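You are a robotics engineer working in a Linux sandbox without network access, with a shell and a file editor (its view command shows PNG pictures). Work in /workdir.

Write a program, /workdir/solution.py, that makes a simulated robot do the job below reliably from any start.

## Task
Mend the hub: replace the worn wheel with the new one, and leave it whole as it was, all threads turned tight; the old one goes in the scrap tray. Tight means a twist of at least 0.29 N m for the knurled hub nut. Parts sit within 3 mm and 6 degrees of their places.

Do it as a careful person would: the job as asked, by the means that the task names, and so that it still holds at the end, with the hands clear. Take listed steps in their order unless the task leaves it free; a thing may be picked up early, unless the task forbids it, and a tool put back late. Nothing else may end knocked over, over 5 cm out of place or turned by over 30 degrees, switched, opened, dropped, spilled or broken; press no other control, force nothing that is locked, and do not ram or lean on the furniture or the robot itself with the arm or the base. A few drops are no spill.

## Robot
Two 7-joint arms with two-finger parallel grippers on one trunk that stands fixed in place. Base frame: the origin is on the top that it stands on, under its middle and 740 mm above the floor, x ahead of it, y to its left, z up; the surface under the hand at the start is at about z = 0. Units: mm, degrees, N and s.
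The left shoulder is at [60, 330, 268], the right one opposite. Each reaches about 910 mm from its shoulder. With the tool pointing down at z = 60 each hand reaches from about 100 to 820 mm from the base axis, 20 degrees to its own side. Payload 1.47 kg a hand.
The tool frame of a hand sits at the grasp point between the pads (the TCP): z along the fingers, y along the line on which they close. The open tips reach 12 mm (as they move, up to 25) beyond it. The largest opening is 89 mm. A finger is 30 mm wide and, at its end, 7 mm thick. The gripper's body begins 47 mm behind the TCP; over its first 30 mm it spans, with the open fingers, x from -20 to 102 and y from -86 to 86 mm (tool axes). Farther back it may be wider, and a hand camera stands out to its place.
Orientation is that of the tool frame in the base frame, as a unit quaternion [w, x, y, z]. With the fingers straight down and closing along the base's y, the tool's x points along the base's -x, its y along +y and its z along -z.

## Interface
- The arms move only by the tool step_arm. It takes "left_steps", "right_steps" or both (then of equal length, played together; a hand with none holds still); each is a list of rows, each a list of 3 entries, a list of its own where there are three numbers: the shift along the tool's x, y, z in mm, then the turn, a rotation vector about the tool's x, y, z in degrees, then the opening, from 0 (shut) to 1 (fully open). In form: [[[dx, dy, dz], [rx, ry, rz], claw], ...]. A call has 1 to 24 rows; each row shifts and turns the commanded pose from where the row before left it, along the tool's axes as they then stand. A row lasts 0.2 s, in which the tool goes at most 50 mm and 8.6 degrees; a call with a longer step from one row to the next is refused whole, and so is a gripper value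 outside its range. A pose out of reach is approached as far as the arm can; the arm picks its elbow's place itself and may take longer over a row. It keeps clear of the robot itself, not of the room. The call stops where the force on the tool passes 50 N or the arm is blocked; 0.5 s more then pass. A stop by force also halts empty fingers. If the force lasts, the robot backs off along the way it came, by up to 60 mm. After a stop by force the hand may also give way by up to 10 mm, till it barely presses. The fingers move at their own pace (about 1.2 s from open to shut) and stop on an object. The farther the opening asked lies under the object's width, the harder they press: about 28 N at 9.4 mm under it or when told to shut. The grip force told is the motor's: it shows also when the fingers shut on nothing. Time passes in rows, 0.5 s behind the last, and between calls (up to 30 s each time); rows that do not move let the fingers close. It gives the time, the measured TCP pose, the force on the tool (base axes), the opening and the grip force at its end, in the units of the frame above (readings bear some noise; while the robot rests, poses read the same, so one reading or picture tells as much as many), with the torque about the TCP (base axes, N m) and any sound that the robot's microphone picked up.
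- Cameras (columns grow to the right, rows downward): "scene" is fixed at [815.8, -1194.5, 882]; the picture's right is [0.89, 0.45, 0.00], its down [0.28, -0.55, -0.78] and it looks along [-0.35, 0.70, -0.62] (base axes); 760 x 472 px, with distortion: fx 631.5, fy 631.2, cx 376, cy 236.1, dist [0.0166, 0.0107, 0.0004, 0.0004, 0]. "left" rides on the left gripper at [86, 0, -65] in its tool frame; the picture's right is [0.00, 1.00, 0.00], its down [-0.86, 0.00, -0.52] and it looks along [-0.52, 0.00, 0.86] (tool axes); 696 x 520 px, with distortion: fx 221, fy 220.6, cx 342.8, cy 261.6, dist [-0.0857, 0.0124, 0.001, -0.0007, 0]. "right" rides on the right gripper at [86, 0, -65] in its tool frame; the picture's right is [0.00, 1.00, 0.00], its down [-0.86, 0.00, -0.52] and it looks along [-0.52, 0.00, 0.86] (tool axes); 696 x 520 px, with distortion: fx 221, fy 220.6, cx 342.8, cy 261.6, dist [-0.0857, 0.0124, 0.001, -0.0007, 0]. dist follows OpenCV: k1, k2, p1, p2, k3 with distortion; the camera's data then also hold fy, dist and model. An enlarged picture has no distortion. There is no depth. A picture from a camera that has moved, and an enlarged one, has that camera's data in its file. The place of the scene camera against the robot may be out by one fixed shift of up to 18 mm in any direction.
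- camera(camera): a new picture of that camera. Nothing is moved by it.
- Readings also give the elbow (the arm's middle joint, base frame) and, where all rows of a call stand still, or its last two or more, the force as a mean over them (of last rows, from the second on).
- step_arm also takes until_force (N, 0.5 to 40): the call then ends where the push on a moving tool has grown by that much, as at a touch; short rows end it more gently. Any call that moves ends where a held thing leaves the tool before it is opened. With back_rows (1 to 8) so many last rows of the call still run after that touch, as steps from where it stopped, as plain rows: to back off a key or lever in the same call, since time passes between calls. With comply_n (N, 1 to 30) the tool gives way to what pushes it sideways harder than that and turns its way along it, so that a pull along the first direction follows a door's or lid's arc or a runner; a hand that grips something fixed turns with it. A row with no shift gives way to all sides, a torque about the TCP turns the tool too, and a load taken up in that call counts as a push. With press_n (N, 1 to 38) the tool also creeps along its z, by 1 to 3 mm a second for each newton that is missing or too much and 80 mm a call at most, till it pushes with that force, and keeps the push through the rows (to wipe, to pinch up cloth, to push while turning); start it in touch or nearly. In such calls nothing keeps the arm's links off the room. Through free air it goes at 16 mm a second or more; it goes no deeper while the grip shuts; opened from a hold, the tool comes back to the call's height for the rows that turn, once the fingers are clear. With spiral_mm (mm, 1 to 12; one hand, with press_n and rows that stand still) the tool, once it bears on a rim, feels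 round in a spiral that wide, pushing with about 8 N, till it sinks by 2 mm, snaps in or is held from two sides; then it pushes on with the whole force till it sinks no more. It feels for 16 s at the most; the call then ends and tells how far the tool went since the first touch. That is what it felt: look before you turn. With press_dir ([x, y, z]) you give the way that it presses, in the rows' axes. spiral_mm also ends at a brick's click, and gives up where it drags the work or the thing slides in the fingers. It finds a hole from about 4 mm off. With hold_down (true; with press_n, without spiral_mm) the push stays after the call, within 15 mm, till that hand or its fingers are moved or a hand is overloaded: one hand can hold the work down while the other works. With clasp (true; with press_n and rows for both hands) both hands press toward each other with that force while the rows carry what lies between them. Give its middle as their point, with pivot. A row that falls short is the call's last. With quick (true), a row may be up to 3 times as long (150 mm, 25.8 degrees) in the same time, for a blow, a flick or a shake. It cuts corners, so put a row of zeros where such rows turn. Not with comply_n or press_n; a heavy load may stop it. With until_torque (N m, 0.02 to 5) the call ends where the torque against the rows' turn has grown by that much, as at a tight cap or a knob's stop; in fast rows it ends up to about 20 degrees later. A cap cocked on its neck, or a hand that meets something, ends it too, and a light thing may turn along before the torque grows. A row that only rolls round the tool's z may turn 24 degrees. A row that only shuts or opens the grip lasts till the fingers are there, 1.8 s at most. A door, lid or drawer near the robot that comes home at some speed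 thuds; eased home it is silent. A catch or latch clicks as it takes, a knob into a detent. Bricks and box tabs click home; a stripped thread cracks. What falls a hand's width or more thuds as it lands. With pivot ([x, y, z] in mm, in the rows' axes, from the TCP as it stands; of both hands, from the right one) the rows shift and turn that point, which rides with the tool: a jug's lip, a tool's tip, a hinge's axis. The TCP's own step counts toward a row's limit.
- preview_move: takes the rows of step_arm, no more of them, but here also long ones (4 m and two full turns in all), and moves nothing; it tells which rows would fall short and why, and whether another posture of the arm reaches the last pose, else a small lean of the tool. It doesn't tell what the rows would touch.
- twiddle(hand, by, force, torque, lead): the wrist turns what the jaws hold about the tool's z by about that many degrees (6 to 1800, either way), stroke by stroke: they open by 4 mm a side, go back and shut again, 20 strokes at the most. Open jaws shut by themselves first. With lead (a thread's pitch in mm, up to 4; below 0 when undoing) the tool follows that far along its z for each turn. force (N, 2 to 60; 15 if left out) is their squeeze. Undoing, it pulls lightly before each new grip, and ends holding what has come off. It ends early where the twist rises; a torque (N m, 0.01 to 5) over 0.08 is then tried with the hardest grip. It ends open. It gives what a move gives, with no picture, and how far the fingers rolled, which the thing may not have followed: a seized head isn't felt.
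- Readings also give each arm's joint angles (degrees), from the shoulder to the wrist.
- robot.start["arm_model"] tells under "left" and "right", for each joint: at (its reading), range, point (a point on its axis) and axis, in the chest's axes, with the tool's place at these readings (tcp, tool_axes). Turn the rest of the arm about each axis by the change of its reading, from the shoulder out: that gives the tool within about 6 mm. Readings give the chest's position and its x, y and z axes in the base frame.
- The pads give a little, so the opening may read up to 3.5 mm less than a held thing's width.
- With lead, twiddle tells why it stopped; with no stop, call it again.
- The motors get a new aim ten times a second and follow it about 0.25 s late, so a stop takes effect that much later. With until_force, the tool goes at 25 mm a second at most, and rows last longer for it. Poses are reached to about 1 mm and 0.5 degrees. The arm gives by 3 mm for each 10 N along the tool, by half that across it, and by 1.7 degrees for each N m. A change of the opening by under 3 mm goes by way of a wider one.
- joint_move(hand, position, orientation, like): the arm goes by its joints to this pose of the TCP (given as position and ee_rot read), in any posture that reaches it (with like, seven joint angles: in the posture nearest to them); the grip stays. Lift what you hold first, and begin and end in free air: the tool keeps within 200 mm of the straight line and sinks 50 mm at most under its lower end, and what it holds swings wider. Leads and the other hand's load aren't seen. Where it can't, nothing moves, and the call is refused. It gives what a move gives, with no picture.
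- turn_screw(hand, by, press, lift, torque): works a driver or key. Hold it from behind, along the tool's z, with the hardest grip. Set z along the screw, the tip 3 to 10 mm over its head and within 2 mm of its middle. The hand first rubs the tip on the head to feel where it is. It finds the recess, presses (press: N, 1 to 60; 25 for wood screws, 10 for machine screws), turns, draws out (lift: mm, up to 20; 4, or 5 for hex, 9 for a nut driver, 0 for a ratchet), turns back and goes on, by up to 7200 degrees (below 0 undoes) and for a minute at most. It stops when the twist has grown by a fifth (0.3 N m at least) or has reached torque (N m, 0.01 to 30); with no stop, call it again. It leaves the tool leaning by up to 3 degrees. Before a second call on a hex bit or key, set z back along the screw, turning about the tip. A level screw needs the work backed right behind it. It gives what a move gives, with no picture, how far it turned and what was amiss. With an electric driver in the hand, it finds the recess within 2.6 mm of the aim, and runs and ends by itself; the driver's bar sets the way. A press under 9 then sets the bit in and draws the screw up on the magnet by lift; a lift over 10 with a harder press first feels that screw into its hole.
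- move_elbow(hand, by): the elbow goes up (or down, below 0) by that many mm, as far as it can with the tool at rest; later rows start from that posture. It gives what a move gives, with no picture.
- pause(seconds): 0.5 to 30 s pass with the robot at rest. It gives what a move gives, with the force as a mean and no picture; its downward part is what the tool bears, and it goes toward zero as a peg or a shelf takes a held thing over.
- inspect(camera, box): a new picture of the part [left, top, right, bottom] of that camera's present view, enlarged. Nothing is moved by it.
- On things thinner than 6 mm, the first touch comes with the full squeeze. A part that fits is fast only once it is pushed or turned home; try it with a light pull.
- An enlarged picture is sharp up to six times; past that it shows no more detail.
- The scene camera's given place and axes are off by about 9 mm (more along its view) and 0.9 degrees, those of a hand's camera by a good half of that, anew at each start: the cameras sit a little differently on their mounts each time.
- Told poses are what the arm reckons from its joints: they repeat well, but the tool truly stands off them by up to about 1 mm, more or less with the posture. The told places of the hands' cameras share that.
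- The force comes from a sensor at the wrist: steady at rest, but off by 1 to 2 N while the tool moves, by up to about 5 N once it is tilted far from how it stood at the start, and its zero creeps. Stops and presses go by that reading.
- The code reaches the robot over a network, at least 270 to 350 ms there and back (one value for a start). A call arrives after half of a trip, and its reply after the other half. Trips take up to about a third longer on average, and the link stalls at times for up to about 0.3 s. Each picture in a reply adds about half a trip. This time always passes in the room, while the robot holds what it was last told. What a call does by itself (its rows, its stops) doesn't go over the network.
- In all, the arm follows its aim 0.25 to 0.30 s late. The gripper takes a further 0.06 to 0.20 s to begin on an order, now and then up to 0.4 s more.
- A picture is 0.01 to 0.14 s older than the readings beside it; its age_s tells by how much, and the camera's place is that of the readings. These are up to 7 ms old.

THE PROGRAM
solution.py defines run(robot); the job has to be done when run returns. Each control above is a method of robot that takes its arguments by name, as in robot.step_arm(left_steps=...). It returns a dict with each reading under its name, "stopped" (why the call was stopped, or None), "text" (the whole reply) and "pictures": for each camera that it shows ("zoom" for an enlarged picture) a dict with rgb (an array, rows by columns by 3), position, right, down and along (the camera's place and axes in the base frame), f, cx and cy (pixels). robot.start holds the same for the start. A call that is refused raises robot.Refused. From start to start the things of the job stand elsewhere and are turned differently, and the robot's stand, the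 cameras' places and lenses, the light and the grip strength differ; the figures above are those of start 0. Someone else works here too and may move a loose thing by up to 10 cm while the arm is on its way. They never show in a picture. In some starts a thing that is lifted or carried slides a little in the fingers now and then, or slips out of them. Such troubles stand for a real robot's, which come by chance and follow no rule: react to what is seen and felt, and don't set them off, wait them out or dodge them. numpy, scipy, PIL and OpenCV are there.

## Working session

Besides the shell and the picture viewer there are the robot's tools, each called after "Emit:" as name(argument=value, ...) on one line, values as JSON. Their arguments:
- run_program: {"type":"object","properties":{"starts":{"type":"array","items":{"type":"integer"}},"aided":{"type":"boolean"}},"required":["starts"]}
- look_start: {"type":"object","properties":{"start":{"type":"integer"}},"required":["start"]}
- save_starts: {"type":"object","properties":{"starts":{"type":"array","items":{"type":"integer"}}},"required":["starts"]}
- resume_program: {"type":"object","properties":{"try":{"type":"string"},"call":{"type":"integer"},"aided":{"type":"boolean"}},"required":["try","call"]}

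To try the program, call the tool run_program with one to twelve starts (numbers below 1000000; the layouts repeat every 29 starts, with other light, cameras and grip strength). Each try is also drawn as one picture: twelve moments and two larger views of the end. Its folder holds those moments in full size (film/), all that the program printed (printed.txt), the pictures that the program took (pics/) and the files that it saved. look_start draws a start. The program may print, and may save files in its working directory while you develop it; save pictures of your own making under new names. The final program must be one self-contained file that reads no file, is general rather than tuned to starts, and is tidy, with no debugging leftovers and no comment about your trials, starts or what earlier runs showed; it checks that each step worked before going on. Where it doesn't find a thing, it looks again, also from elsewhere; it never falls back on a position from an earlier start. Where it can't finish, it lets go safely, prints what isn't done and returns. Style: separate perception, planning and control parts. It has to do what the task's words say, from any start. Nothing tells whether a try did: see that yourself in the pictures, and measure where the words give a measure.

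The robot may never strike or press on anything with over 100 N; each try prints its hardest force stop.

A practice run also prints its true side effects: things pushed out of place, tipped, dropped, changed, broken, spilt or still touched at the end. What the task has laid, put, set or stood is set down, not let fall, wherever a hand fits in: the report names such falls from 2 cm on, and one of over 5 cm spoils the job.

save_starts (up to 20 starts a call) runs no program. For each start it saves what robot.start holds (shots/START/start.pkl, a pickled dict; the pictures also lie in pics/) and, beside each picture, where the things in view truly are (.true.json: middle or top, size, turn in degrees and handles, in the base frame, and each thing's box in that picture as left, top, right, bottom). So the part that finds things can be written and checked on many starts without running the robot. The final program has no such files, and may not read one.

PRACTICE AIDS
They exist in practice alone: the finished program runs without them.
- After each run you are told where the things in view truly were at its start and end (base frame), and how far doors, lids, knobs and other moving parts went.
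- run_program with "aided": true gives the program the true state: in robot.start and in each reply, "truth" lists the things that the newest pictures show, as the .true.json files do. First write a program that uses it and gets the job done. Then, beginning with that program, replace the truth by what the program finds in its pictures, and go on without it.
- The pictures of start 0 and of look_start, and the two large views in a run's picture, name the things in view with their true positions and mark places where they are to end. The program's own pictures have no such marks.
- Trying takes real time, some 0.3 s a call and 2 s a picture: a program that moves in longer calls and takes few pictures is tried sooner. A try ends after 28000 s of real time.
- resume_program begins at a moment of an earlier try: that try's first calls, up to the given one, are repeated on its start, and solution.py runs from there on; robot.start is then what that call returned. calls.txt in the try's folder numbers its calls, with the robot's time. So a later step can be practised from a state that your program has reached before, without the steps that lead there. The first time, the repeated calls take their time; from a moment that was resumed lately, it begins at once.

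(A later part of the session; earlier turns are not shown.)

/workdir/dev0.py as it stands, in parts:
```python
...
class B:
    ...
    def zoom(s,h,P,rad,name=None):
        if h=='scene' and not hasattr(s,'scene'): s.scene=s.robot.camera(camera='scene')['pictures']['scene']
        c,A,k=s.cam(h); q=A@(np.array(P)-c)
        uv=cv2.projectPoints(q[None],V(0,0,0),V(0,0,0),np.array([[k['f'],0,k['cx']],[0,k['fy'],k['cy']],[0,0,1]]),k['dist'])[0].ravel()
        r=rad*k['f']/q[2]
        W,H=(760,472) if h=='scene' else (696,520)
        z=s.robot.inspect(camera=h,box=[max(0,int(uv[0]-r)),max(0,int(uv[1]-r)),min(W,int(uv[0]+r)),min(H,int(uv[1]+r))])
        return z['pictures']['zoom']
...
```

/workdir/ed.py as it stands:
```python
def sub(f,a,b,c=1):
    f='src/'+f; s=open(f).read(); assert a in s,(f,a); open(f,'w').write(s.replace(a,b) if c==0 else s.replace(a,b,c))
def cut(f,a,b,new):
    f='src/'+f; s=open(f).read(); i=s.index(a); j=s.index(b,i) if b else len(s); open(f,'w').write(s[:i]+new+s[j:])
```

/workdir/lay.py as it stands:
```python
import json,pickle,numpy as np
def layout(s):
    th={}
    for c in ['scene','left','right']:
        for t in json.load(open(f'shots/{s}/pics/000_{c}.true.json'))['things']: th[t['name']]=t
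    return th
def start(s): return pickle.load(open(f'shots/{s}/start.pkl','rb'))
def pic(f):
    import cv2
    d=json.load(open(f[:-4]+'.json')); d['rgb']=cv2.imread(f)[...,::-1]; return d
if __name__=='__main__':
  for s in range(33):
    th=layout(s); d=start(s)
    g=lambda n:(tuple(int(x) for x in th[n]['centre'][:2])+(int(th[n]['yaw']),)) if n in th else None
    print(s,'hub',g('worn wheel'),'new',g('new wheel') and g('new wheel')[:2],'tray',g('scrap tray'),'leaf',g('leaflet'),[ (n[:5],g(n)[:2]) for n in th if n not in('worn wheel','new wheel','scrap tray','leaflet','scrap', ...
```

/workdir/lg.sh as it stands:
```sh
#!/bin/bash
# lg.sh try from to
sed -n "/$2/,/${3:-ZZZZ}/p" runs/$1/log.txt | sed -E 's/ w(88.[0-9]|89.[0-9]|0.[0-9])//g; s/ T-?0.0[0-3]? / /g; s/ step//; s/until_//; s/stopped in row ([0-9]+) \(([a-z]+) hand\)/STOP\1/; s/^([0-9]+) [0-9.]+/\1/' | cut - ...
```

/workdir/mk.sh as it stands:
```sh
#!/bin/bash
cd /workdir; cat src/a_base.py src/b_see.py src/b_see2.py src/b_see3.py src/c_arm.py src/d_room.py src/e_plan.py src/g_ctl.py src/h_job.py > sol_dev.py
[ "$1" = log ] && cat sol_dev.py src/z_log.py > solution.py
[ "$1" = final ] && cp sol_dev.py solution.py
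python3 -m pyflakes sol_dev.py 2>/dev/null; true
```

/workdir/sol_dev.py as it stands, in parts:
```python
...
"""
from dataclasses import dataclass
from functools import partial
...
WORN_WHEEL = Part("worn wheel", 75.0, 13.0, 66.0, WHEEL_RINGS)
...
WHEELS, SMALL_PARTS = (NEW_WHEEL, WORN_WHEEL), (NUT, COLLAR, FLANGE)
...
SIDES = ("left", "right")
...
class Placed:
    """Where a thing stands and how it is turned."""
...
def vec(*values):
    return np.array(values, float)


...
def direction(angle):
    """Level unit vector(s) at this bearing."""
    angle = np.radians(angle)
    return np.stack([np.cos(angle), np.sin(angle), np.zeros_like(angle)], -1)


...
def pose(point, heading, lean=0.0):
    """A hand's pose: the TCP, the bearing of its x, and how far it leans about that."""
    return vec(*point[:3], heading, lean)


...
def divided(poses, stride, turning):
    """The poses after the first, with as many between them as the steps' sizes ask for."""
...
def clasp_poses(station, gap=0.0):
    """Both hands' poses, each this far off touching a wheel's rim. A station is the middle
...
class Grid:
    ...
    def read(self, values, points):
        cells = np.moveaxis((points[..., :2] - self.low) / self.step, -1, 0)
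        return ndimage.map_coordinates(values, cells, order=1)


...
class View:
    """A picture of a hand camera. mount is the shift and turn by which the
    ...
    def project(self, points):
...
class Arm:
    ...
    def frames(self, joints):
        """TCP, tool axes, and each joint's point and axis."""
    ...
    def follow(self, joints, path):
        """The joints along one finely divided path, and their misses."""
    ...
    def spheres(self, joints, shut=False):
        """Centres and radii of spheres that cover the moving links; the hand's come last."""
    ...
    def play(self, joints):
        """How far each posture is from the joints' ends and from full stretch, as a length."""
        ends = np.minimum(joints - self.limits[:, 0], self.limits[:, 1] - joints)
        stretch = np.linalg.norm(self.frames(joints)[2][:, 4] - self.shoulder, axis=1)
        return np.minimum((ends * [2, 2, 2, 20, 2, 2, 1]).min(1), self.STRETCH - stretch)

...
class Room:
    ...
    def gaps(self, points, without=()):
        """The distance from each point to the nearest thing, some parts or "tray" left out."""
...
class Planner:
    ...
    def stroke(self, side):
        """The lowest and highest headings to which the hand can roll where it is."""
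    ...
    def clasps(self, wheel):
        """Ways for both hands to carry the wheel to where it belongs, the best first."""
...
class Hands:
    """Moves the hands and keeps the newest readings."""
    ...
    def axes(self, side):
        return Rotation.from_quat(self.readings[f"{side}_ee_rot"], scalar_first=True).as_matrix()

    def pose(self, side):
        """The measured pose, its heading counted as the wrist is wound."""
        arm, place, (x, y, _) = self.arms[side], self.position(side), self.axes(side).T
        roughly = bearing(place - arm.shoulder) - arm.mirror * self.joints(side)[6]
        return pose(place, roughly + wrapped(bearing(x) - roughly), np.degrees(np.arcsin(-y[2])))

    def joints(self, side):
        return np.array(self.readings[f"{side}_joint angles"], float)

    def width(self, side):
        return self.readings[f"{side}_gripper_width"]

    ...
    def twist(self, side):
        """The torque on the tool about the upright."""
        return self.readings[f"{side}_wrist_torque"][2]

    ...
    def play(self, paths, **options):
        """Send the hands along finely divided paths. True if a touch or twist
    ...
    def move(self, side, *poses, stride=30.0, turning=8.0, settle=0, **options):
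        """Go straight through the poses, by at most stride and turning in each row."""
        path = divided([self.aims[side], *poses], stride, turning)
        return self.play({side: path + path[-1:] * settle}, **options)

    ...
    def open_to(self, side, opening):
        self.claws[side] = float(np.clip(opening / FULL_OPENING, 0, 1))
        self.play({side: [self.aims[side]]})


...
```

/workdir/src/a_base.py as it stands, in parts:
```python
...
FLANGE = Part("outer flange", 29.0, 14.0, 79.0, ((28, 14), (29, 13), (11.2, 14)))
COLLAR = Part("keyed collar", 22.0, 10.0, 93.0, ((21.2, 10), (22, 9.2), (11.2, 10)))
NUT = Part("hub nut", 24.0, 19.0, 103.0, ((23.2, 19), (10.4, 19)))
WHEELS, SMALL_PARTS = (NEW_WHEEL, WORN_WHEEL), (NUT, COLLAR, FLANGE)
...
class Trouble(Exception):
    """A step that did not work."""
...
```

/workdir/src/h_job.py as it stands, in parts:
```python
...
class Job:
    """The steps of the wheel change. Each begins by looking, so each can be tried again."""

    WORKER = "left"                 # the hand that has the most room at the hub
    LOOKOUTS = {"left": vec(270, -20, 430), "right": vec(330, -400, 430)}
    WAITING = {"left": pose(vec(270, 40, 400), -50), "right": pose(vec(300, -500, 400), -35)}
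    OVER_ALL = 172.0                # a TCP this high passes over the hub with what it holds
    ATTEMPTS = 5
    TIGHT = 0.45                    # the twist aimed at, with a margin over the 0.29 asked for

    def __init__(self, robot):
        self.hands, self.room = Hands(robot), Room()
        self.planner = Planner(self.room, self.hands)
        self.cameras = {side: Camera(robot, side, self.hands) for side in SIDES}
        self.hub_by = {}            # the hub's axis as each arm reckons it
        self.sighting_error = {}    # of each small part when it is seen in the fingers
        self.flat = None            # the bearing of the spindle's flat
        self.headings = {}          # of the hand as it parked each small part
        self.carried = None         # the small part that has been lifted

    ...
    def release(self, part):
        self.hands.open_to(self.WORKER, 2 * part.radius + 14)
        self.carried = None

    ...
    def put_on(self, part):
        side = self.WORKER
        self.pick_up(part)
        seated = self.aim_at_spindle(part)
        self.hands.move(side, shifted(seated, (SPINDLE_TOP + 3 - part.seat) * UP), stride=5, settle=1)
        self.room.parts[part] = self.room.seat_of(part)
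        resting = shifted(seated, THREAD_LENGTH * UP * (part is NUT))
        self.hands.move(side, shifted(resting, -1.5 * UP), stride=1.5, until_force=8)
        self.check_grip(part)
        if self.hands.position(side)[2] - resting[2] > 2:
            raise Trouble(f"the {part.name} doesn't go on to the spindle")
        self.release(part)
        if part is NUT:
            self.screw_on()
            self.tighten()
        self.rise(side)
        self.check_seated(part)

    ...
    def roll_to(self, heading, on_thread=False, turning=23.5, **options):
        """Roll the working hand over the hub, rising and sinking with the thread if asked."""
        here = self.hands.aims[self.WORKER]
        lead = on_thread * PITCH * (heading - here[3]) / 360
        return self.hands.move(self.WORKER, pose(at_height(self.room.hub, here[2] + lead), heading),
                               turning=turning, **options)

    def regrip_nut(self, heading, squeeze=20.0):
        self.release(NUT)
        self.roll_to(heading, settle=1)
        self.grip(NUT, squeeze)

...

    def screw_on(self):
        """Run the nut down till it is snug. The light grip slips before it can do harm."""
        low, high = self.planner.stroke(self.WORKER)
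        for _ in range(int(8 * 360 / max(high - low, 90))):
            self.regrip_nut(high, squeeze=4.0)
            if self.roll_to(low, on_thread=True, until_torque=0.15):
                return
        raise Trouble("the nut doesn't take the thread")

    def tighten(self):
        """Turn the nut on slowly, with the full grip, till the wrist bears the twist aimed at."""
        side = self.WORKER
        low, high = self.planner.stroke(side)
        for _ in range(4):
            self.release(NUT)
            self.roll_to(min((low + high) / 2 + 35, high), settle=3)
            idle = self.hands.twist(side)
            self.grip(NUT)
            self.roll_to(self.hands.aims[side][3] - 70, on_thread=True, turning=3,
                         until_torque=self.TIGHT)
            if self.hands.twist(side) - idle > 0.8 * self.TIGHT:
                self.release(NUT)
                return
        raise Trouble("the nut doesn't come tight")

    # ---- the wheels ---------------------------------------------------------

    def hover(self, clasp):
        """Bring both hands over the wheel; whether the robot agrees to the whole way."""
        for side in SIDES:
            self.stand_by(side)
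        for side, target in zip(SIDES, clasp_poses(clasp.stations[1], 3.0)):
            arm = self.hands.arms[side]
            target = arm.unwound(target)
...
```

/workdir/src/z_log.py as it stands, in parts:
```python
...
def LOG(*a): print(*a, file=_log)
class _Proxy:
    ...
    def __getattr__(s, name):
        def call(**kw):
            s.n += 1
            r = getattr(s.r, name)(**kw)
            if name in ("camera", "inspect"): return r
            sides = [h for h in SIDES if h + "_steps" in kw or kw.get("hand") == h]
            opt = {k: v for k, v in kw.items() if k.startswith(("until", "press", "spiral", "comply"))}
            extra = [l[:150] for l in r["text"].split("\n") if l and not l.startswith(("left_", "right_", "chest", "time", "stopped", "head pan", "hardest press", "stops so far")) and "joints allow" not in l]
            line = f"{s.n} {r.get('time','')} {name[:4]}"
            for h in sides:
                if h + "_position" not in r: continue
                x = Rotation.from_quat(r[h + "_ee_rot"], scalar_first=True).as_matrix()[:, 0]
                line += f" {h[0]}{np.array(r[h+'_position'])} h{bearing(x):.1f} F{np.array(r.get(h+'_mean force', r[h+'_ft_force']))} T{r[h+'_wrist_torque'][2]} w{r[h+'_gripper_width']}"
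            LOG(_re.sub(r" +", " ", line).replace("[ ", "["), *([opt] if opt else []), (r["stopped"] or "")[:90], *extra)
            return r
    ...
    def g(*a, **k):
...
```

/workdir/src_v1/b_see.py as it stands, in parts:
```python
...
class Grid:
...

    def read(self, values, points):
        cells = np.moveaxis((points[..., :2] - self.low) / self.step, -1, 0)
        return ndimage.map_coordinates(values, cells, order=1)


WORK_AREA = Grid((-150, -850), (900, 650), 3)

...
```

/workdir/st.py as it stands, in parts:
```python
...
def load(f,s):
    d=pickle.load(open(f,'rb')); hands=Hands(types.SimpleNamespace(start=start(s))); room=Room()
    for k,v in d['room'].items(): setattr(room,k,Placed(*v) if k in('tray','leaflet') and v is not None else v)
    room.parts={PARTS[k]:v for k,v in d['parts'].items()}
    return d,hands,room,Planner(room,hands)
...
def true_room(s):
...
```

```bash
cd /workdir; cat > lint.py <<'E'
import ast,builtins,symtable,sys,collections,re
src=open('sol_dev.py').read(); top=symtable.symtable(src,'s','exec')
defined={s.get_name() for s in top.get_symbols() if s.is_assigned() or s.is_imported() or s.is_namespace()}
def walk(t):
    for s in t.get_symbols():
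        if s.is_global() and s.is_referenced() and s.get_name() not in defined and not hasattr(builtins,s.get_name()): print('undefined',s.get_name(),t.get_name())
    for c in t.get_children(): walk(c)
walk(top)
tree=ast.parse(src); loads=collections.Counter(); defs=set()
for n in ast.walk(tree):
    if isinstance(n,ast.Name): (loads.update([n.id]) if isinstance(n.ctx,ast.Load) else defs.add(n.id))
    if isinstance(n,ast.Attribute): (loads.update([n.attr]) if isinstance(n.ctx,ast.Load) else defs.add(n.attr))
    if isinstance(n,(ast.FunctionDef,ast.ClassDef)): defs.add(n.name)
    if isinstance(n,ast.alias): defs.add(n.asname or n.name)
u=[d for d in defs if not loads[d] and d not in('_','run','__init__')]
if u: print('unused',u)
for n in ast.walk(tree):
    if isinstance(n,ast.Attribute) and isinstance(n.ctx,ast.Load) and n.attr not in defs and re.fullmatch(r'(self\.)?(self|hands|room|planner|hold|arm|view|camera|clasp|job)',ast.unparse(n.value)): print('no attr',ast.unparse(n))
    if isinstance(n,ast.FunctionDef):
        st={x.id for x in ast.walk(n) if isinstance(x,ast.Name) and isinstance(x.ctx,ast.Store)}|{a.arg for a in n.args.args}; ld={x.id for x in ast.walk(n) if isinstance(x,ast.Name) and isinstance(x.ctx,ast.Load)}
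        if st-ld-{'_','self'}: print('unused local',n.name,st-ld-{'_','self'})
L=[i+1 for i,l in enumerate(src.split('\n')) if len(l)>100]
if L and len(sys.argv)>1: print('long',L)
E
sed -i 's/python3 -m pyflakes sol_dev.py 2>\/dev\/null; true/python3 lint.py/' mk.sh
python3 - <<'E'
from ed import *
sub('a_base.py','from dataclasses','from contextlib import suppress\nfrom dataclasses')
E
./mk.sh; cat sol_dev.py > solution.py; cat >> solution.py <<'E'
def run(robot):
    h=Hands(robot); s='left'; h.open_to(s,28)
    def yaw():
        return [(x['centre'][2],x['yaw']) for x in robot.camera(camera='left')['truth'] if 'nut' in x['name']]
    print(h.twist(s),h.width(s),yaw()); out=[]
    for i in range(40):
        a=h.aims[s]; h.move(s,a-vec(0,0,0,0.6 if i<14 else 2,0),settle=2)
        ex=[l for l in h.readings['text'].split('\n') if 'sound' in l or 'crack' in l or 'micro' in l]
        print('%.1f %.1f'%(h.aims[s][3],h.pose(s)[3]),h.twist(s),h.width(s),*ex,*(yaw() if i%4==3 else []),end=' | ')
    print(robot.camera(camera='left')['truth'][0])
E
```

```text
unused ['read']
```

Emit:
resume_program(try="016_start0", call=250, aided=true)

```text
start 0: the program ran to its end; ended at 590 s after 53 calls; force stops 0; side effects: wh nut is still touched; picture: runs/017_start0/film.png
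truly, at the start (base frame, mm): new wheel middle [151.0, -47.0, 63.0], turned -10.0 degrees; outer flange middle [308.0, -202.0, 86.0], turned -45.0 degrees; keyed collar middle [308.0, -202.0, 98.0], turned -45.0 degrees; knurled hub nut middle [308.0, -202.0, 113.0], turned -45.0 degrees; worn wheel middle [308.0, -202.0, 73.0], turned -45.0 degrees; scrap top [513.0, -462.0, 4.0], turned -24.0 degrees; scrap tray middle [513.0, -462.0, 13.0], turned -24.0 degrees; wheel rest middle [151.0, -47.0, 33.0], turned -10.0 degrees; leaflet middle [573.0, -105.0, 133.0], turned -41.0 degrees
truly, at the end (base frame, mm): new wheel middle [308.0, -202.0, 73.0], turned -11.0 degrees; outer flange middle [308.0, -202.0, 86.0], turned -47.0 degrees; keyed collar middle [308.0, -202.0, 98.0], turned -47.0 degrees; knurled hub nut middle [308.0, -202.0, 112.0], turned 17.0 degrees; worn wheel middle [513.0, -447.0, 11.0], turned -45.0 degrees; scrap top [513.0, -462.0, 4.0], turned -24.0 degrees; wheel rest middle [151.0, -47.0, 33.0], turned -10.0 degrees; leaflet middle [573.0, -105.0, 133.0], turned -41.0 degrees; scrap tray middle [513.0, -462.0, 13.0], turned -24.0 degrees
-0.11 47.5 [(113.0, 43.0)]
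-25.6 -25.5 -0.03 47.5 | -26.2 -26.2 0.06 47.2 | -26.8 -26.6 0.03 47.2 | -27.4 -27.2 0.01 47.2 (113.0, 42.0) | -28.0 -27.8 0.09 47.2 | -28.6 -28.4 0.17 47.2 | -29.2 -29.0 0.13 47.2 | -29.8 -29.8 0.12 46.8 (113.0, 42.0) | -30.4 -30.3 0.12 46.8 | -31.0 -30.9 0.13 46.8 | -31.6 -31.4 0.14 46.8 | -32.2 -32.0 0.12 46.5 (113.0, 42.0) | -32.8 -32.6 0.01 46.5 | -33.4 -33.4 0.21 46.5 | -35.4 -35.4 -0.03 46.5 | -37.4 -37.3 0.07 46.5 (112.0, 37.0) | -39.4 -39.2 0.16 46.5 | -41.4 -40.9 0.2 46.5 | -43.4 -42.7 0.33 46.5 | -45.4 -44.8 0.5 46.5 (112.0, 30.0) | -47.4 -46.8 0.49 46.5 | -49.4 -48.4 0.52 46.5 | -51.4 -50.2 0.64 46.5 | -53.4 -52.1 0.63 46.5 (112.0, 23.0) | -55.4 -54.1 0.74 46.5 | -57.4 -56.1 0.84 46.5 | -59.4 -58.2 0.69 46.8 | -61.4 -60.1 0.74 47.2 (112.0, 19.0) | -63.4 -62.7 0.53 47.2 | -65.4 -64.3 0.58 47.5 | -67.4 -66.5 0.49 47.5 | -69.4 -68.4 0.46 47.5 (112.0, 18.0) | -71.4 -70.8 0.4 48.0 | -73.4 -72.5 0.37 48.0 | -75.4 -74.6 0.3 48.0 | -77.4 -76.9 0.24 47.5 (112.0, 18.0) | -79.4 -79.0 0.28 47.5 | -81.4 -81.1 0.07 47.5 | -83.4 -83.1 0.15 47.2 | -85.4 -85.2 0.12 46.8 (112.0, 17.0) | {'name': 'new wheel', 'centre': [308.0, -202.0, 73.0], 'size': [150.0, 150.0, 13.0], 'yaw': -11.0, 'tilt': 0, 'foot_top_z': [66.0, 79.0]}
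```

```bash
cd /workdir; python3 - <<'E'
from ed import *
J='h_job.py'
cut(J,'    def screw_on','    # ---- the wheels','''    def screw_on(self):
        """Run the nut down with an easy grip till it is snug, then tighten it."""
        low, high = self.planner.stroke(self.WORKER)
        for _ in range(3 + int(6 * 360 / max(high - low, 90))):
            self.regrip_nut(high, squeeze=6.0)
            snug = self.roll_to(low, on_thread=True, until_torque=0.2)
            if snug and self.tighten(min((low + high) / 2 + 30, high)):
                return
        raise Trouble("the nut doesn't come tight")

    def tighten(self, heading):
        """Turn the nut on in short steps, reading the twist after each; whether it is tight."""
        self.regrip_nut(heading)
        twists = [0.0]
        for step in range(1, 21):
            self.roll_to(heading - 2.5 * step, on_thread=True, settle=2)
            twists.append(self.hands.twist(self.WORKER))
            if min(twists[-2:]) > self.TWIST_AIM:
                break
        self.release(NUT)
        return max(map(min, twists, twists[1:])) > self.TWIST_ENOUGH

''')
sub(J,'            self.tighten()\n','')
cut(J,'    TIGHT = 0.45','\n    def __init__','''    TWIST_AIM, TWIST_ENOUGH = 0.47, 0.38    # both leave a margin over the 0.29 asked for
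''')
cut('b_see.py','    def read(self','WORK_AREA = ','\n')
sub('a_base.py','((21.2, 10), (22, 9.2), (11.2, 10))','((21.35, 10), (22.15, 9.2), (11.3, 10))')
sub('a_base.py','((23.2, 19), (10.4, 19))','((23.4, 19), (10.5, 19))')
sub('z_log.py','''            if name in ("camera", "inspect"): return r''','''            for x in r.get("truth") or []:
                v = [int(c) for c in (*x.get("centre", (0, 0, 0)), x.get("yaw", 0), x.get("tilt", 0))]
                if x["name"] in s.seen and np.abs(np.subtract(s.seen[x["name"]], v)).max() > 0: LOG("     truth", x["name"], v)
                s.seen[x["name"]] = v
            if name in ("camera", "inspect"): return r''')
sub('z_log.py','s.n = 0','s.n = 0; s.seen = {}')
E
./mk.sh log
```

```text
(no output)
```

Emit:
run_program(starts=[20,6,27,7], aided=true)

```text
start 20: the program ran to its end; ended at 679 s after 305 calls; force stops 0; side effects: none; picture: runs/018_start20/film.png
truly, at the start (base frame, mm): new wheel middle [131.0, -76.0, 63.0], turned -58.0 degrees; outer flange middle [308.0, -202.0, 86.0], turned -45.0 degrees; keyed collar middle [308.0, -202.0, 98.0], turned -45.0 degrees; knurled hub nut middle [308.0, -202.0, 113.0], turned -45.0 degrees; worn wheel middle [308.0, -202.0, 73.0], turned -45.0 degrees; scrap top [520.0, -474.0, 4.0], turned -75.0 degrees; leaflet middle [445.0, 35.0, 133.0], turned -27.0 degrees; scrap tray middle [520.0, -474.0, 13.0], turned -75.0 degrees; wheel rest middle [131.0, -76.0, 33.0], turned -58.0 degrees
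truly, at the end (base frame, mm): new wheel middle [308.0, -201.0, 73.0], turned -65.0 degrees; outer flange middle [308.0, -202.0, 86.0], turned -47.0 degrees; keyed collar middle [308.0, -202.0, 98.0], turned -48.0 degrees; knurled hub nut middle [308.0, -202.0, 112.0], turned 24.0 degrees; worn wheel middle [522.0, -479.0, 11.0], turned -52.0 degrees; scrap top [520.0, -474.0, 4.0], turned -75.0 degrees; wheel rest middle [132.0, -75.0, 33.0], turned -58.0 degrees; leaflet middle [448.0, 49.0, 133.0], turned -30.0 degrees; scrap tray middle [520.0, -474.0, 13.0], turned -75.0 degrees
Trouble: the wheel isn't between the hands.
The wheel is changed and the nut is tight.

start 6: the program ran to its end; ended at 331 s after 165 calls; force stops 0; side effects: none; picture: runs/018_start6/film.png
truly, at the start (base frame, mm): new wheel middle [94.0, -153.0, 63.0], turned -61.0 degrees; outer flange middle [308.0, -202.0, 86.0], turned -45.0 degrees; keyed collar middle [308.0, -202.0, 98.0], turned -45.0 degrees; knurled hub nut middle [308.0, -202.0, 113.0], turned -45.0 degrees; worn wheel middle [308.0, -202.0, 73.0], turned -45.0 degrees; scrap top [497.0, -428.0, 4.0], turned -44.0 degrees; leaflet middle [581.0, -95.0, 133.0], turned -49.0 degrees; scrap tray middle [497.0, -428.0, 13.0], turned -44.0 degrees; wheel rest middle [94.0, -153.0, 33.0], turned -61.0 degrees
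truly, at the end (base frame, mm): new wheel middle [94.0, -153.0, 63.0], turned -61.0 degrees; outer flange middle [165.0, 10.0, 7.0], turned -45.0 degrees; keyed collar middle [272.0, 9.0, 5.0], turned -46.0 degrees; knurled hub nut middle [250.0, -324.0, 10.0], turned 1.0 degrees; worn wheel middle [500.0, -429.0, 11.0], turned -46.0 degrees; scrap top [498.0, -428.0, 4.0], turned -44.0 degrees; wheel rest middle [94.0, -153.0, 33.0], turned -61.0 degrees; leaflet middle [581.0, -95.0, 133.0], turned -49.0 degrees; scrap tray middle [498.0, -428.0, 13.0], turned -44.0 degrees
Trouble: it found no way there; nothing moved.
Trouble: it found no way there; nothing moved.
Trouble: it found no way there; nothing moved.
Not done: fit the new wheel; refit the outer flange; refit the keyed collar; refit the hub nut

start 27: the program ran to its end; ended at 331 s after 157 calls; force stops 0; side effects: none; picture: runs/018_start27/film.png
truly, at the start (base frame, mm): new wheel middle [101.0, 167.0, 63.0], turned -75.0 degrees; outer flange middle [225.0, -110.0, 86.0], turned -90.0 degrees; keyed collar middle [225.0, -110.0, 98.0], turned -90.0 degrees; knurled hub nut middle [225.0, -110.0, 113.0], turned -90.0 degrees; worn wheel middle [225.0, -110.0, 73.0], turned -90.0 degrees; scrap top [256.0, -453.0, 4.0], turned -102.0 degrees; leaflet middle [507.0, -25.0, 133.0], turned -88.0 degrees; scrap tray middle [256.0, -453.0, 13.0], turned -102.0 degrees; duct tape middle [580.0, -560.0, 24.0], turned -90.0 degrees
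truly, at the end (base frame, mm): new wheel middle [101.0, 167.0, 63.0], turned -75.0 degrees; outer flange middle [228.0, 93.0, 7.0], turned -90.0 degrees; keyed collar middle [292.0, 52.0, 5.0], turned -89.0 degrees; knurled hub nut middle [333.0, -198.0, 10.0], turned -93.0 degrees; worn wheel middle [257.0, -452.0, 11.0], turned -99.0 degrees; scrap top [256.0, -454.0, 4.0], turned -102.0 degrees; wheel rest middle [101.0, 167.0, 33.0], turned -75.0 degrees; leaflet middle [507.0, -25.0, 133.0], turned -88.0 degrees; scrap tray middle [256.0, -454.0, 13.0], turned -102.0 degrees
Trouble: no clear way for the right arm.
Trouble: no clear way for the right arm.
Trouble: no clear way for the right arm.
Not done: fit the new wheel; refit the outer flange; refit the keyed collar; refit the hub nut

start 7: the program ran to its end; ended at 398 s after 174 calls; force stops 0; side effects: none; picture: runs/018_start7/film.png
truly, at the start (base frame, mm): new wheel middle [150.0, 96.0, 63.0], turned -35.0 degrees; outer flange middle [237.0, -131.0, 86.0], turned -45.0 degrees; keyed collar middle [237.0, -131.0, 98.0], turned -45.0 degrees; knurled hub nut middle [237.0, -131.0, 113.0], turned -45.0 degrees; worn wheel middle [237.0, -131.0, 73.0], turned -45.0 degrees; scrap top [406.0, -327.0, 4.0], turned -44.0 degrees; leaflet middle [495.0, -21.0, 133.0], turned -49.0 degrees; scrap tray middle [406.0, -327.0, 13.0], turned -44.0 degrees; wheel rest middle [150.0, 96.0, 33.0], turned -35.0 degrees
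truly, at the end (base frame, mm): new wheel middle [150.0, 96.0, 63.0], turned -35.0 degrees; outer flange middle [101.0, -32.0, 7.0], turned -45.0 degrees; keyed collar middle [272.0, 284.0, 5.0], turned -46.0 degrees; knurled hub nut middle [102.0, -116.0, 10.0], turned -86.0 degrees; worn wheel middle [237.0, -131.0, 73.0], turned -45.0 degrees; scrap top [406.0, -327.0, 4.0], turned -44.0 degrees; wheel rest middle [150.0, 96.0, 33.0], turned -35.0 degrees; scrap tray middle [406.0, -327.0, 13.0], turned -44.0 degrees; leaflet middle [495.0, -21.0, 133.0], turned -49.0 degrees
Trouble: the hands find no way with the worn wheel.
Trouble: the hands find no way with the worn wheel.
Trouble: the hands find no way with the worn wheel.
Not done: put the worn wheel in the scrap tray; fit the new wheel; refit the outer flange; refit the keyed collar; refit the hub nut
```

```bash
cd /workdir; ./lg.sh 018_start20 '== scrap' '== fit' 140 | sed -E 's/ T-?[0-9.]+//g; s/ h-?[0-9.]+//g' | head -48; echo; ./lg.sh 018_start6 '== fit' '== let' | head -14;  ./lg.sh 018_start27 '== fit' '== let' | head -12; ./lg.sh 018_start7 '== scrap' '== let' 330 | head -16
```

```text
== scrap_wheel 
103 join l[270.6 39.9 400.3] F[-0.3 -0.2 0. ] 
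104 join r[480.1 -460.9 290.1] F[-0.2 -0.6 -0.2] 
  -> find_tray  Placed(place=array([ 519., -472.,    0.]), angle=-75.0)
  -> fit_tray  Placed(place=array([ 519.5, -472. ,    0. ]), angle=np.float64(-75.74807342322167))
  -> clasps worn wheel 5.6 [ 307.5 -200.4   66.   104.3   15. ] [ 522.1 -482.     4.   104.3   40. ]
106 join r[301.2 -500.1 399.4] F[-0.3 -0.3 -0.2] 
107 join l[284.9 -112. 189.7] F[-0.9 -0.3 0.1] 
108 join r[326.5 -275.5 173.5] F[0.2 -0.3 0.1] 
109 prev  every row is in reach
  -> fit_rings  [ 307.1 -198.8   65.2] 0.59
111 l[285.1 -112. 189.8] F[-1. -0.4 0.2] 
112 l[284.5 -108.9 116. ] F[-0.9 -0.6 0.1] r[327.6 -278.4 100.6] F[0.2 -0.4 -0.3] 
113 l[284.6 -109.2 94.8] F[-1. -0.6 0. ] r[327.8 -278.2 78.4] F[-0.1 -0.3 -0.1] {'force': 8} 
     truth worn wheel [308, -201, 73, -46, 0]
114 l[286.6 -116.9 94.8] F[-1.8 3. 1.4] r[325.5 -272.9 78.4] F[1.9 -12.8 0.2] 
115 l[286.8 -117.5 94.5] F[-2.7 9. 4.1] r[325.5 -272.9 78.5] F[1.7 -16.1 0.9] 
116 l[286.8 -117.7 94.4] F[-3.8 11.2 5.4] r[325.5 -272.8 78.6] F[2.2 -21.4 1.4] 
     truth worn wheel [307, -201, 73, -46, 1]
117 l[286.5 -117.3 94.3] F[-1.8 7. -2.5] r[324.9 -273.1 79.9] F[5.4 -20.9 -6.6] 
     truth worn wheel [307, -198, 86, -46, 3]
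118 l[285.4 -114.4 108.3] F[-3.4 13.2 -1.7] r[325.5 -270.1 95.3] F[2. -14.1 -3.3] 
     truth worn wheel [308, -202, 73, -51, 0]
119 l[287.7 -124.5 159.5] F[-1.8 3.7 -0.4] r[326.4 -268.1 139.2] F[0.6 -4.8 -1.1] 
120 l[285.5 -115. 154.8] F[-1. -0.6 -0.1] r[327.7 -274.8 137.8] F[-0.3 -0.5 -0.4] 
  !! scrap_wheel  the wheel isn't between the hands
== let_go 
121 l[285.4 -114.6 171.6] F[-0.9 -0.7 -0.3] 
122 l[285.5 -114.8 171.5] F[-1.1 -0.6 -0.1] 
123 r[327. -274.9 172.4] F[-0.4 -0.4 -0.5] 
== scrap_wheel 
124 join r[299.9 -500.9 400.5] F[-0.2 -0.4 -0.2] 
125 join l[288.5 -160.1 266.5] F[-0.2 -0.2 -0.3] 
  -> fit_rings  [ 306.3 -206.6  136.5] 0.06
127 l[288.8 -160.8 429.1] F[-0.1 -0.4 -0.3] 
128 join l[270. -19.5 430.2] F[-0.2 0.1 0.1] 
130 join l[269.6 -20.2 430. ] F[-0.1 0. 0. ] 
132 join l[270.1 -19.6 429.8] F[-0.1 0.1 -0.1] 
134 r[300.2 -500.6 430. ] F[0.1 -0.7 -0.1] 
135 join r[330.2 -400. 429.9] F[0.1 -0.5 -0.2] 
137 join r[330.4 -399.9 430.5] F[0.1 -0.3 -0.4] 
139 join r[330.1 -400.1 430.1] F[0.1 -0.7 0.1] 
  -> find_wall  (array([0.7, 0.7, 0. ]), np.float64(527.5040713272675))
  -> find_leaflet  Placed(place=array([402., -49.,   0.]), angle=62.5)
  -> find_tray  Placed(place=array([ 516., -472.,    0.]), angle=-75.0)
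  -> likely_places worn wheel [array([ 307.7, -201.6,   66. ]), array([ 307.7, -201.6,   69. ]), array([507.7, -79.6,  69. ]), array([323.7,
141 join r[299.2 -500.4 399.8] F[0.1 -0.5 0.2] 
142 join l[288.5 -160.5 206.1] F[-0.3 0. 0. ] 

== fit_wheel 
144 join r[300. -499.8 400.3] h-34.9 F[0. -0.3 0.2] 
145 join l[149.5 -80. 220.6] h-142.7 F[0.5 -0.1 -0.1] 
146 join l[130.6 -126.1 196.4] h-145.9 F[0.5 -0.2 0.1] 
  -> fit_rings  [  93.5 -152.3   55.8] 1.00
  -> locate left new wheel [  93.4 -152.3   56. ]
  -> clasps new wheel 12.6 [  93.4 -152.3   56.   180.     0. ] [ 306.8 -201.    66.   164.     0. ]
148 join l[150.4 -80.1 220.7] h-142.6 F[0.3 -0.5 -0.4] 
149 join l[269.9 40.5 400.2] h-50.0 F[0.5 -0.5 0. ] 
150 join l[149.6 -79.7 220. ] h-119.3 F[-0.2 0.2 0. ] 
  !! fit_wheel  it found no way there; nothing moved
== let_go 
== fit_wheel 
152 join l[150.1 -80.4 220.3] h-131.2 F[0.8 -0.2 0.2] 
== fit_wheel 
145 join r[300.2 -499.8 400. ] h-34.8 F[-0.4 0.9 0.6] 
146 join l[70.6 207.7 195.6] h-44.8 F[0.2 0.3 0.3] 
  -> fit_rings  [100.6 168.9  55.7] 1.00
  -> locate left new wheel [100.7 168.8  56. ]
  -> clasps new wheel 11.2 [100.7 168.8  56.  356.    0. ] [ 225.1 -108.7   66.   356.     0. ]
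148 join l[270.4 39.7 399.8] h-49.9 F[-0.3 0.3 -0.4] 
149 join l[177.2 163.3 173.3] h-4.1 F[0.1 0. -0.3] 
  !! fit_wheel  no clear way for the right arm
== let_go 
== fit_wheel 
150 join l[69.9 201.2 196.3] h-45.9 F[0.7 0. 0.3] 
== scrap_wheel 
105 join l[269.8 40.4 400.1] h-50.1 F[-0.9 -0.5 -0.2] 
106 join r[362.5 -327.7 289.9] h0.3 F[0.2 -0.5 0.2] 
  -> find_tray  Placed(place=array([ 405., -325.,    0.]), angle=-45.0)
  -> fit_tray  Placed(place=array([ 406.1, -325.3,    0. ]), angle=np.float64(-44.76821329972711))
  -> clasps worn wheel 13.0 [ 237.4 -130.7   66.   135.2    0. ] [ 406.1 -325.3    4.   135.2    0. ]
108 join r[299.8 -500.8 400.2] h-35.0 F[-0.2 -0.8 0.2] 
109 join l[182.1 -76.2 173.7] h135.2 F[-0.6 -0.7 -0.1] 
110 join r[292. -184.6 173.3] h-44.6 F[-0.1 -0.5 0.4] 
111 prev  left hand would fall short: row 10 (row 10: the arm would meet the other arm; short by 103.0 mm and 0.0 degrees; no clear posture reaches the last pos
112 join l[225.3 0.3 320.2] h-137.3 F[-0.8 -0.5 -0.3] 
113 join l[270.4 39.7 399.8] h-50.1 F[-0.8 -0.5 -0.2] 
114 join r[299.9 -500.2 400. ] h-35.0 F[-0.3 0. 0.3] 
115 join l[190.4 -69. 173.5] h127.3 F[-0.8 -0.5 0.1] 
116 join r[284.1 -192.4 173.2] h-52.7 F[-0.3 -0.1 0.3] 
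117 prev  left hand would fall short: row 10 (row 10: the arm would meet the other arm; short by 113.0 mm and 0.0 degrees; no clear posture reaches the last pos
```

View /workdir/runs/018_start20/film.png

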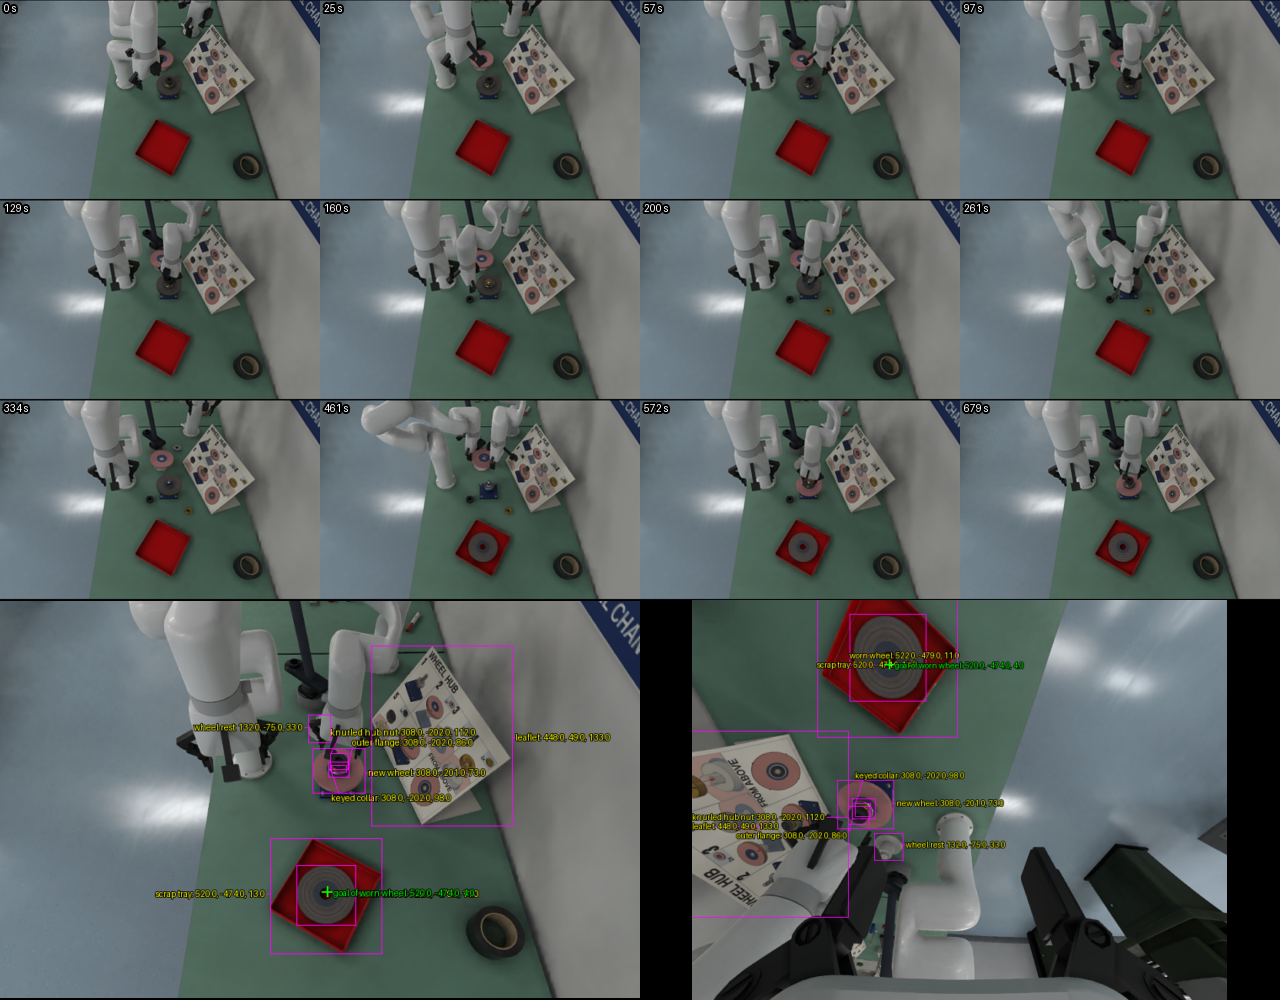

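```bash
cd /workdir; grep -n -A1 "truth leaflet\|truth wheel rest" runs/018_start*/log.txt | cut -c1-170; grep "clasps\|stroke" runs/018_start20/log.txt; grep -m1 "prev" runs/018_start7/log.txt; python3 - <<'E'
from st import *
import glob
def last(t,k=-1): return sorted(glob.glob(f'runs/{t}/state*.pkl'),key=lambda f:int(f.split('state')[1][:-4]))[k]
d,hands,room,pl=load(last('018_start7'),7)
c=pl.clasps(WORN_WHEEL)[0]; J={}
for i,s in enumerate(SIDES):
    P=[clasp_poses(x,-3)[i] for x in c.stations[1:]]; J[s]=hands.arms[s].follow(c.joints[s],divided(P,10,5))[0]
n=len(J['left']); 
for k in range(0,13,2):
    (l,r),(rr,_)=hands.arms['left'].spheres(J['left'][[-14+k]]),hands.arms['right'].spheres(J['right'][[-14]])
    D=np.linalg.norm(l[0][:,None]-rr[0],axis=-1)-r[:,None]-r; print(k*9.4,D.min(),np.unravel_index(D.argmin(),D.shape))
E
```

```text
runs/018_start20/log.txt:220:     truth leaflet [446, 39, 133, -28, 0]
runs/018_start20/log.txt-221-167 383.2 step l[491.8 -390.5 52. ] h-161.4 F[-4.3 12.9 -1.5] T0.24 w0.0 r[543.5 -547.3 43. ] h-71.7 F[2.8 -14.7 -3.3] T0.24 w89.1 
--
runs/018_start20/log.txt:223:     truth leaflet [446, 41, 133, -28, 0]
runs/018_start20/log.txt-224-168 385.4 step l[492.1 -390.9 49.3] h-161.4 F[-4.7 14.5 -1.4] T0.2 w0.0 r[543.5 -547.3 39.9] h-71.9 F[3.5 -16.4 -3.1] T0.23 w89.1 
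--
runs/018_start20/log.txt:228:     truth leaflet [446, 42, 133, -28, 0]
runs/018_start20/log.txt-229-170 389.7 step l[491.9 -390.6 44. ] h-161.3 F[-4.5 14.4 -1.3] T0.21 w0.0 r[543.5 -547. 33.7] h-71.8 F[3.1 -16.2 -3.2] T0.25 w89.1 
--
runs/018_start20/log.txt:231:     truth leaflet [447, 43, 133, -29, 0]
runs/018_start20/log.txt-232-171 391.7 step l[491.7 -390.7 40.1] h-161.3 F[-3.8 14.7 -1.5] T0.23 w0.0 r[544. -546.9 31.4] h-71.6 F[2.4 -16.3 -3. ] T0.36 w89.1 
--
runs/018_start20/log.txt:234:     truth leaflet [447, 45, 133, -29, 0]
runs/018_start20/log.txt-235-172 393.8 step l[492.1 -391.2 37.7] h-161.3 F[-4. 15. -1.4] T0.25 w0.0 r[544. -547.3 27.1] h-71.6 F[2.5 -16.9 -3. ] T0.36 w89.1 
--
runs/018_start20/log.txt:237:     truth leaflet [447, 46, 133, -30, 0]
runs/018_start20/log.txt-238-173 395.7 step l[491.9 -391.2 35. ] h-161.3 F[-4.4 15.7 -1.3] T0.24 w0.0 r[544. -547.2 24.9] h-71.7 F[2.8 -17.7 -3.2] T0.34 w89.1 
--
runs/018_start20/log.txt:242:     truth leaflet [447, 47, 133, -30, 0]
runs/018_start20/log.txt-243-175 400.0 step l[491.7 -391.2 31.2] h-161.4 F[-4.5 15.7 -0.1] T0.23 w0.0 r[543.4 -547.5 18.4] h-71.8 F[3.1 -17.3 -3.1] T0.29 w89.1 
--
runs/018_start20/log.txt:245:     truth leaflet [448, 49, 133, -30, 0]
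runs/018_start20/log.txt-246-176 402.2 step l[493.1 -392.5 31.1] h-161.3 F[-6.2 17.8 4.8] T0.23 w0.0 r[544.3 -548.5 17.2] h-71.9 F[2.2 -18. -0.1] T0.27 w89.1 
--
runs/018_start20/log.txt:277:     truth wheel rest [132, -76, 33, -58, 0]
runs/018_start20/log.txt-278-199 452.8 step l[202. -47.3 70.3] h20.4 F[12.4 8.3 -2.9] T-0.09 w89.1 r[62.6 -99.8 70.4] h-160.5 F[-12.1 -9.1 -2.4] T-0.45 w89.1 
--
runs/018_start20/log.txt:280:     truth wheel rest [132, -75, 33, -58, 0]
runs/018_start20/log.txt-281-200 455.6 step l[201.8 -47.6 83.3] h20.2 F[12.5 10.3 -3.3] T-0.23 w89.1 r[62.3 -99.5 83.3] h-160.8 F[-12.4 -10.8 -2.3] T-0.56 w89.1 
  -> stroke left [-234.9  105.1]
  -> clasps worn wheel 5.6 [ 307.5 -200.4   66.   104.3   15. ] [ 522.1 -482.     4.   104.3   40. ]
  -> clasps worn wheel 5.5 [ 308.  -200.1   66.   108.4   15. ] [ 521.  -478.6    4.   108.4   35. ]
  -> clasps new wheel 15.5 [131.4 -74.6  56.   20.    0. ] [ 307.5 -200.4   66.    12.     0. ]
  -> stroke left [-235.1  109.9]
111 prev  left hand would fall short: row 10 (row 10: the arm would meet the other arm; short by 103.0 mm and 0.0 degrees; no clear posture reaches the last pos
0.0 8.69379001947776 (np.int64(17), np.int64(16))
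18.8 11.843756977383762 (np.int64(17), np.int64(16))
37.6 18.296999271659843 (np.int64(17), np.int64(16))
56.400000000000006 27.496270347830873 (np.int64(17), np.int64(16))
75.2 37.63947682113174 (np.int64(18), np.int64(21))
94.0 36.66935699442662 (np.int64(18), np.int64(21))
112.80000000000001 36.91708539658207 (np.int64(17), np.int64(21))
```

```bash
cd /workdir; cat > solution.py <<'E'
def run(robot):
    print(robot.start['left_joint angles'],robot.start['right_joint angles'],robot.start['left_elbow'])
    robot.inspect(camera='scene',box=[300,0,640,300])
E
python3 - <<'E'
from st import *
import glob
print(glob.glob('runs/018_start20/state*'))
d,hands,room,pl=load('runs/018_start20/state102.pkl',20)
room.tray=Placed(vec(519.5,-472,0),-75.6)
for c in pl.clasps(WORN_WHEEL)[:3]:
    P=[clasp_poses(x,-3)[0] for x in c.stations[1:]]; J=hands.arms['left'].follow(c.joints['left'],divided(P,10,5))[0]
    cs,r=hands.arms['left'].spheres(J[-1:],True); g=room.gaps(cs,(WORN_WHEEL,'tray'))[0]-r
    print(c.merit,c.stations[-1],J[0],J[-1],g[5:10])
E
grep -n "joint_move" runs/018_start20/calls.txt | sed -n '32,36p' | cut -c1-300
```

```text
['runs/018_start20/state269.pkl', 'runs/018_start20/state289.pkl', 'runs/018_start20/state123.pkl', 'runs/018_start20/state75.pkl', 'runs/018_start20/state102.pkl', 'runs/018_start20/state89.pkl', 'runs/018_start20/state184.pkl', 'runs/018_start20/state225.pkl', 'runs/018_start20/state257.pkl', 'runs/018_start20/state32.pkl', 'runs/018_start20/state241.pkl', 'runs/018_start20/state120.pkl']
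5.9151927230685235 [ 522.1 -482.     4.   104.4   40. ] [  50.4    4.3   11.8  130.1    5.5   30.5 -107.9] [  51.8   79.7   14.2   40.1    5.9   23.8 -120.5] [73.7 69.8 -1.7 17.  53.1]
5.574984345334583 [ 522.1 -482.     4.   104.4   40. ] [ 53.    3.8  11.1 130.9   0.7  29.7 -94.4] [  50.7   80.    16.8   40.2    1.7   23.7 -118.7] [69.3 67.  -6.3 11.  46.6]
5.574984345334583 [ 522.1 -482.     4.   104.4   40. ] [  53.9    5.2    6.4  128.5   10.4   32.3 -121.3] [  54.1   79.4    8.6   39.7   14.7   24.3 -124.2] [82.5 75.2  7.9 29.5 66.9]
142:142 314.0 s joint_move
144:144 317.0 s joint_move
145:145 319.5 s joint_move
147:147 333.8 s joint_move
148:148 337.0 s joint_move
```

Emit:
resume_program(try="018_start20", call=176, aided=true)

```text
start 20: the program ran to its end; ended at 403 s after 1 calls; force stops 0; side effects: wh worn is still touched; picture: runs/019_start20/film.png
truly, at the start (base frame, mm): new wheel middle [131.0, -76.0, 63.0], turned -58.0 degrees; outer flange middle [308.0, -202.0, 86.0], turned -45.0 degrees; keyed collar middle [308.0, -202.0, 98.0], turned -45.0 degrees; knurled hub nut middle [308.0, -202.0, 113.0], turned -45.0 degrees; worn wheel middle [308.0, -202.0, 73.0], turned -45.0 degrees; scrap top [520.0, -474.0, 4.0], turned -75.0 degrees; leaflet middle [445.0, 35.0, 133.0], turned -27.0 degrees; scrap tray middle [520.0, -474.0, 13.0], turned -75.0 degrees; wheel rest middle [131.0, -76.0, 33.0], turned -58.0 degrees
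truly, at the end (base frame, mm): new wheel middle [131.0, -76.0, 63.0], turned -58.0 degrees; outer flange middle [102.0, 115.0, 7.0], turned -91.0 degrees; keyed collar middle [481.0, -221.0, 5.0], turned -46.0 degrees; knurled hub nut middle [270.0, -326.0, 10.0], turned 1.0 degrees; worn wheel middle [521.0, -479.0, 11.0], turned -52.0 degrees; scrap top [520.0, -474.0, 4.0], turned -75.0 degrees; scrap tray middle [520.0, -474.0, 13.0], turned -75.0 degrees; duct tape middle [877.0, -269.0, 24.0], turned -45.0 degrees; leaflet middle [448.0, 49.0, 133.0], turned -30.0 degrees
[56.5, 82.8, 4.8, 29.5, 6.8, 34.8, -110.1] [-22.7, 29.6, -1.4, 114.9, -0.2, 34.8, 48.2] [220.0, 80.0, 253.0]
```

```bash
cd /workdir; python3 - <<'E'
from st import *
import glob
hands,room,pl=true_room(20)
room.leaflet=Placed(vec(448,49,0)-96.5*direction(60.),60.)
J=vec(56.5, 82.8, 4.8, 29.5, 6.8, 34.8, -110.1)[None]; a=hands.arms['left']
cs,r=a.spheres(J,True); print((room.gaps(cs,(WORN_WHEEL,'tray',*SMALL_PARTS))[0]-r)[:18],a.play(J),a.frames(J)[0],a.frames(J)[2][0,3])
p=pic(glob.glob('runs/019_start20/pics/*zoom.png')[0]); v=View(p,np.ones(3)); im=p['rgb'][...,::-1].copy()
for i,(c,rr) in enumerate(zip(cs[0],r[:18])):
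    u,w=v.project(c); cv2.circle(im,(int(u),int(w)),int(rr*p['f']/((c-v.position)@v.axes[2])),(0,0,255),1); cv2.putText(im,str(i),(int(u),int(w)),0,.5,(255,0,0))
cv2.imwrite('my/b.png',im)
E
```

```text
[206.5 166.6 136.3 104.6  90.3  95.5  83.4  18.3  42.7  82.6 146.1 147.4 103.5 118.3 120.6 113.7  76.7 139.7] [-5.8] [[ 492.6 -392.6   30.8]] [220.3  79.6 252.7]
```

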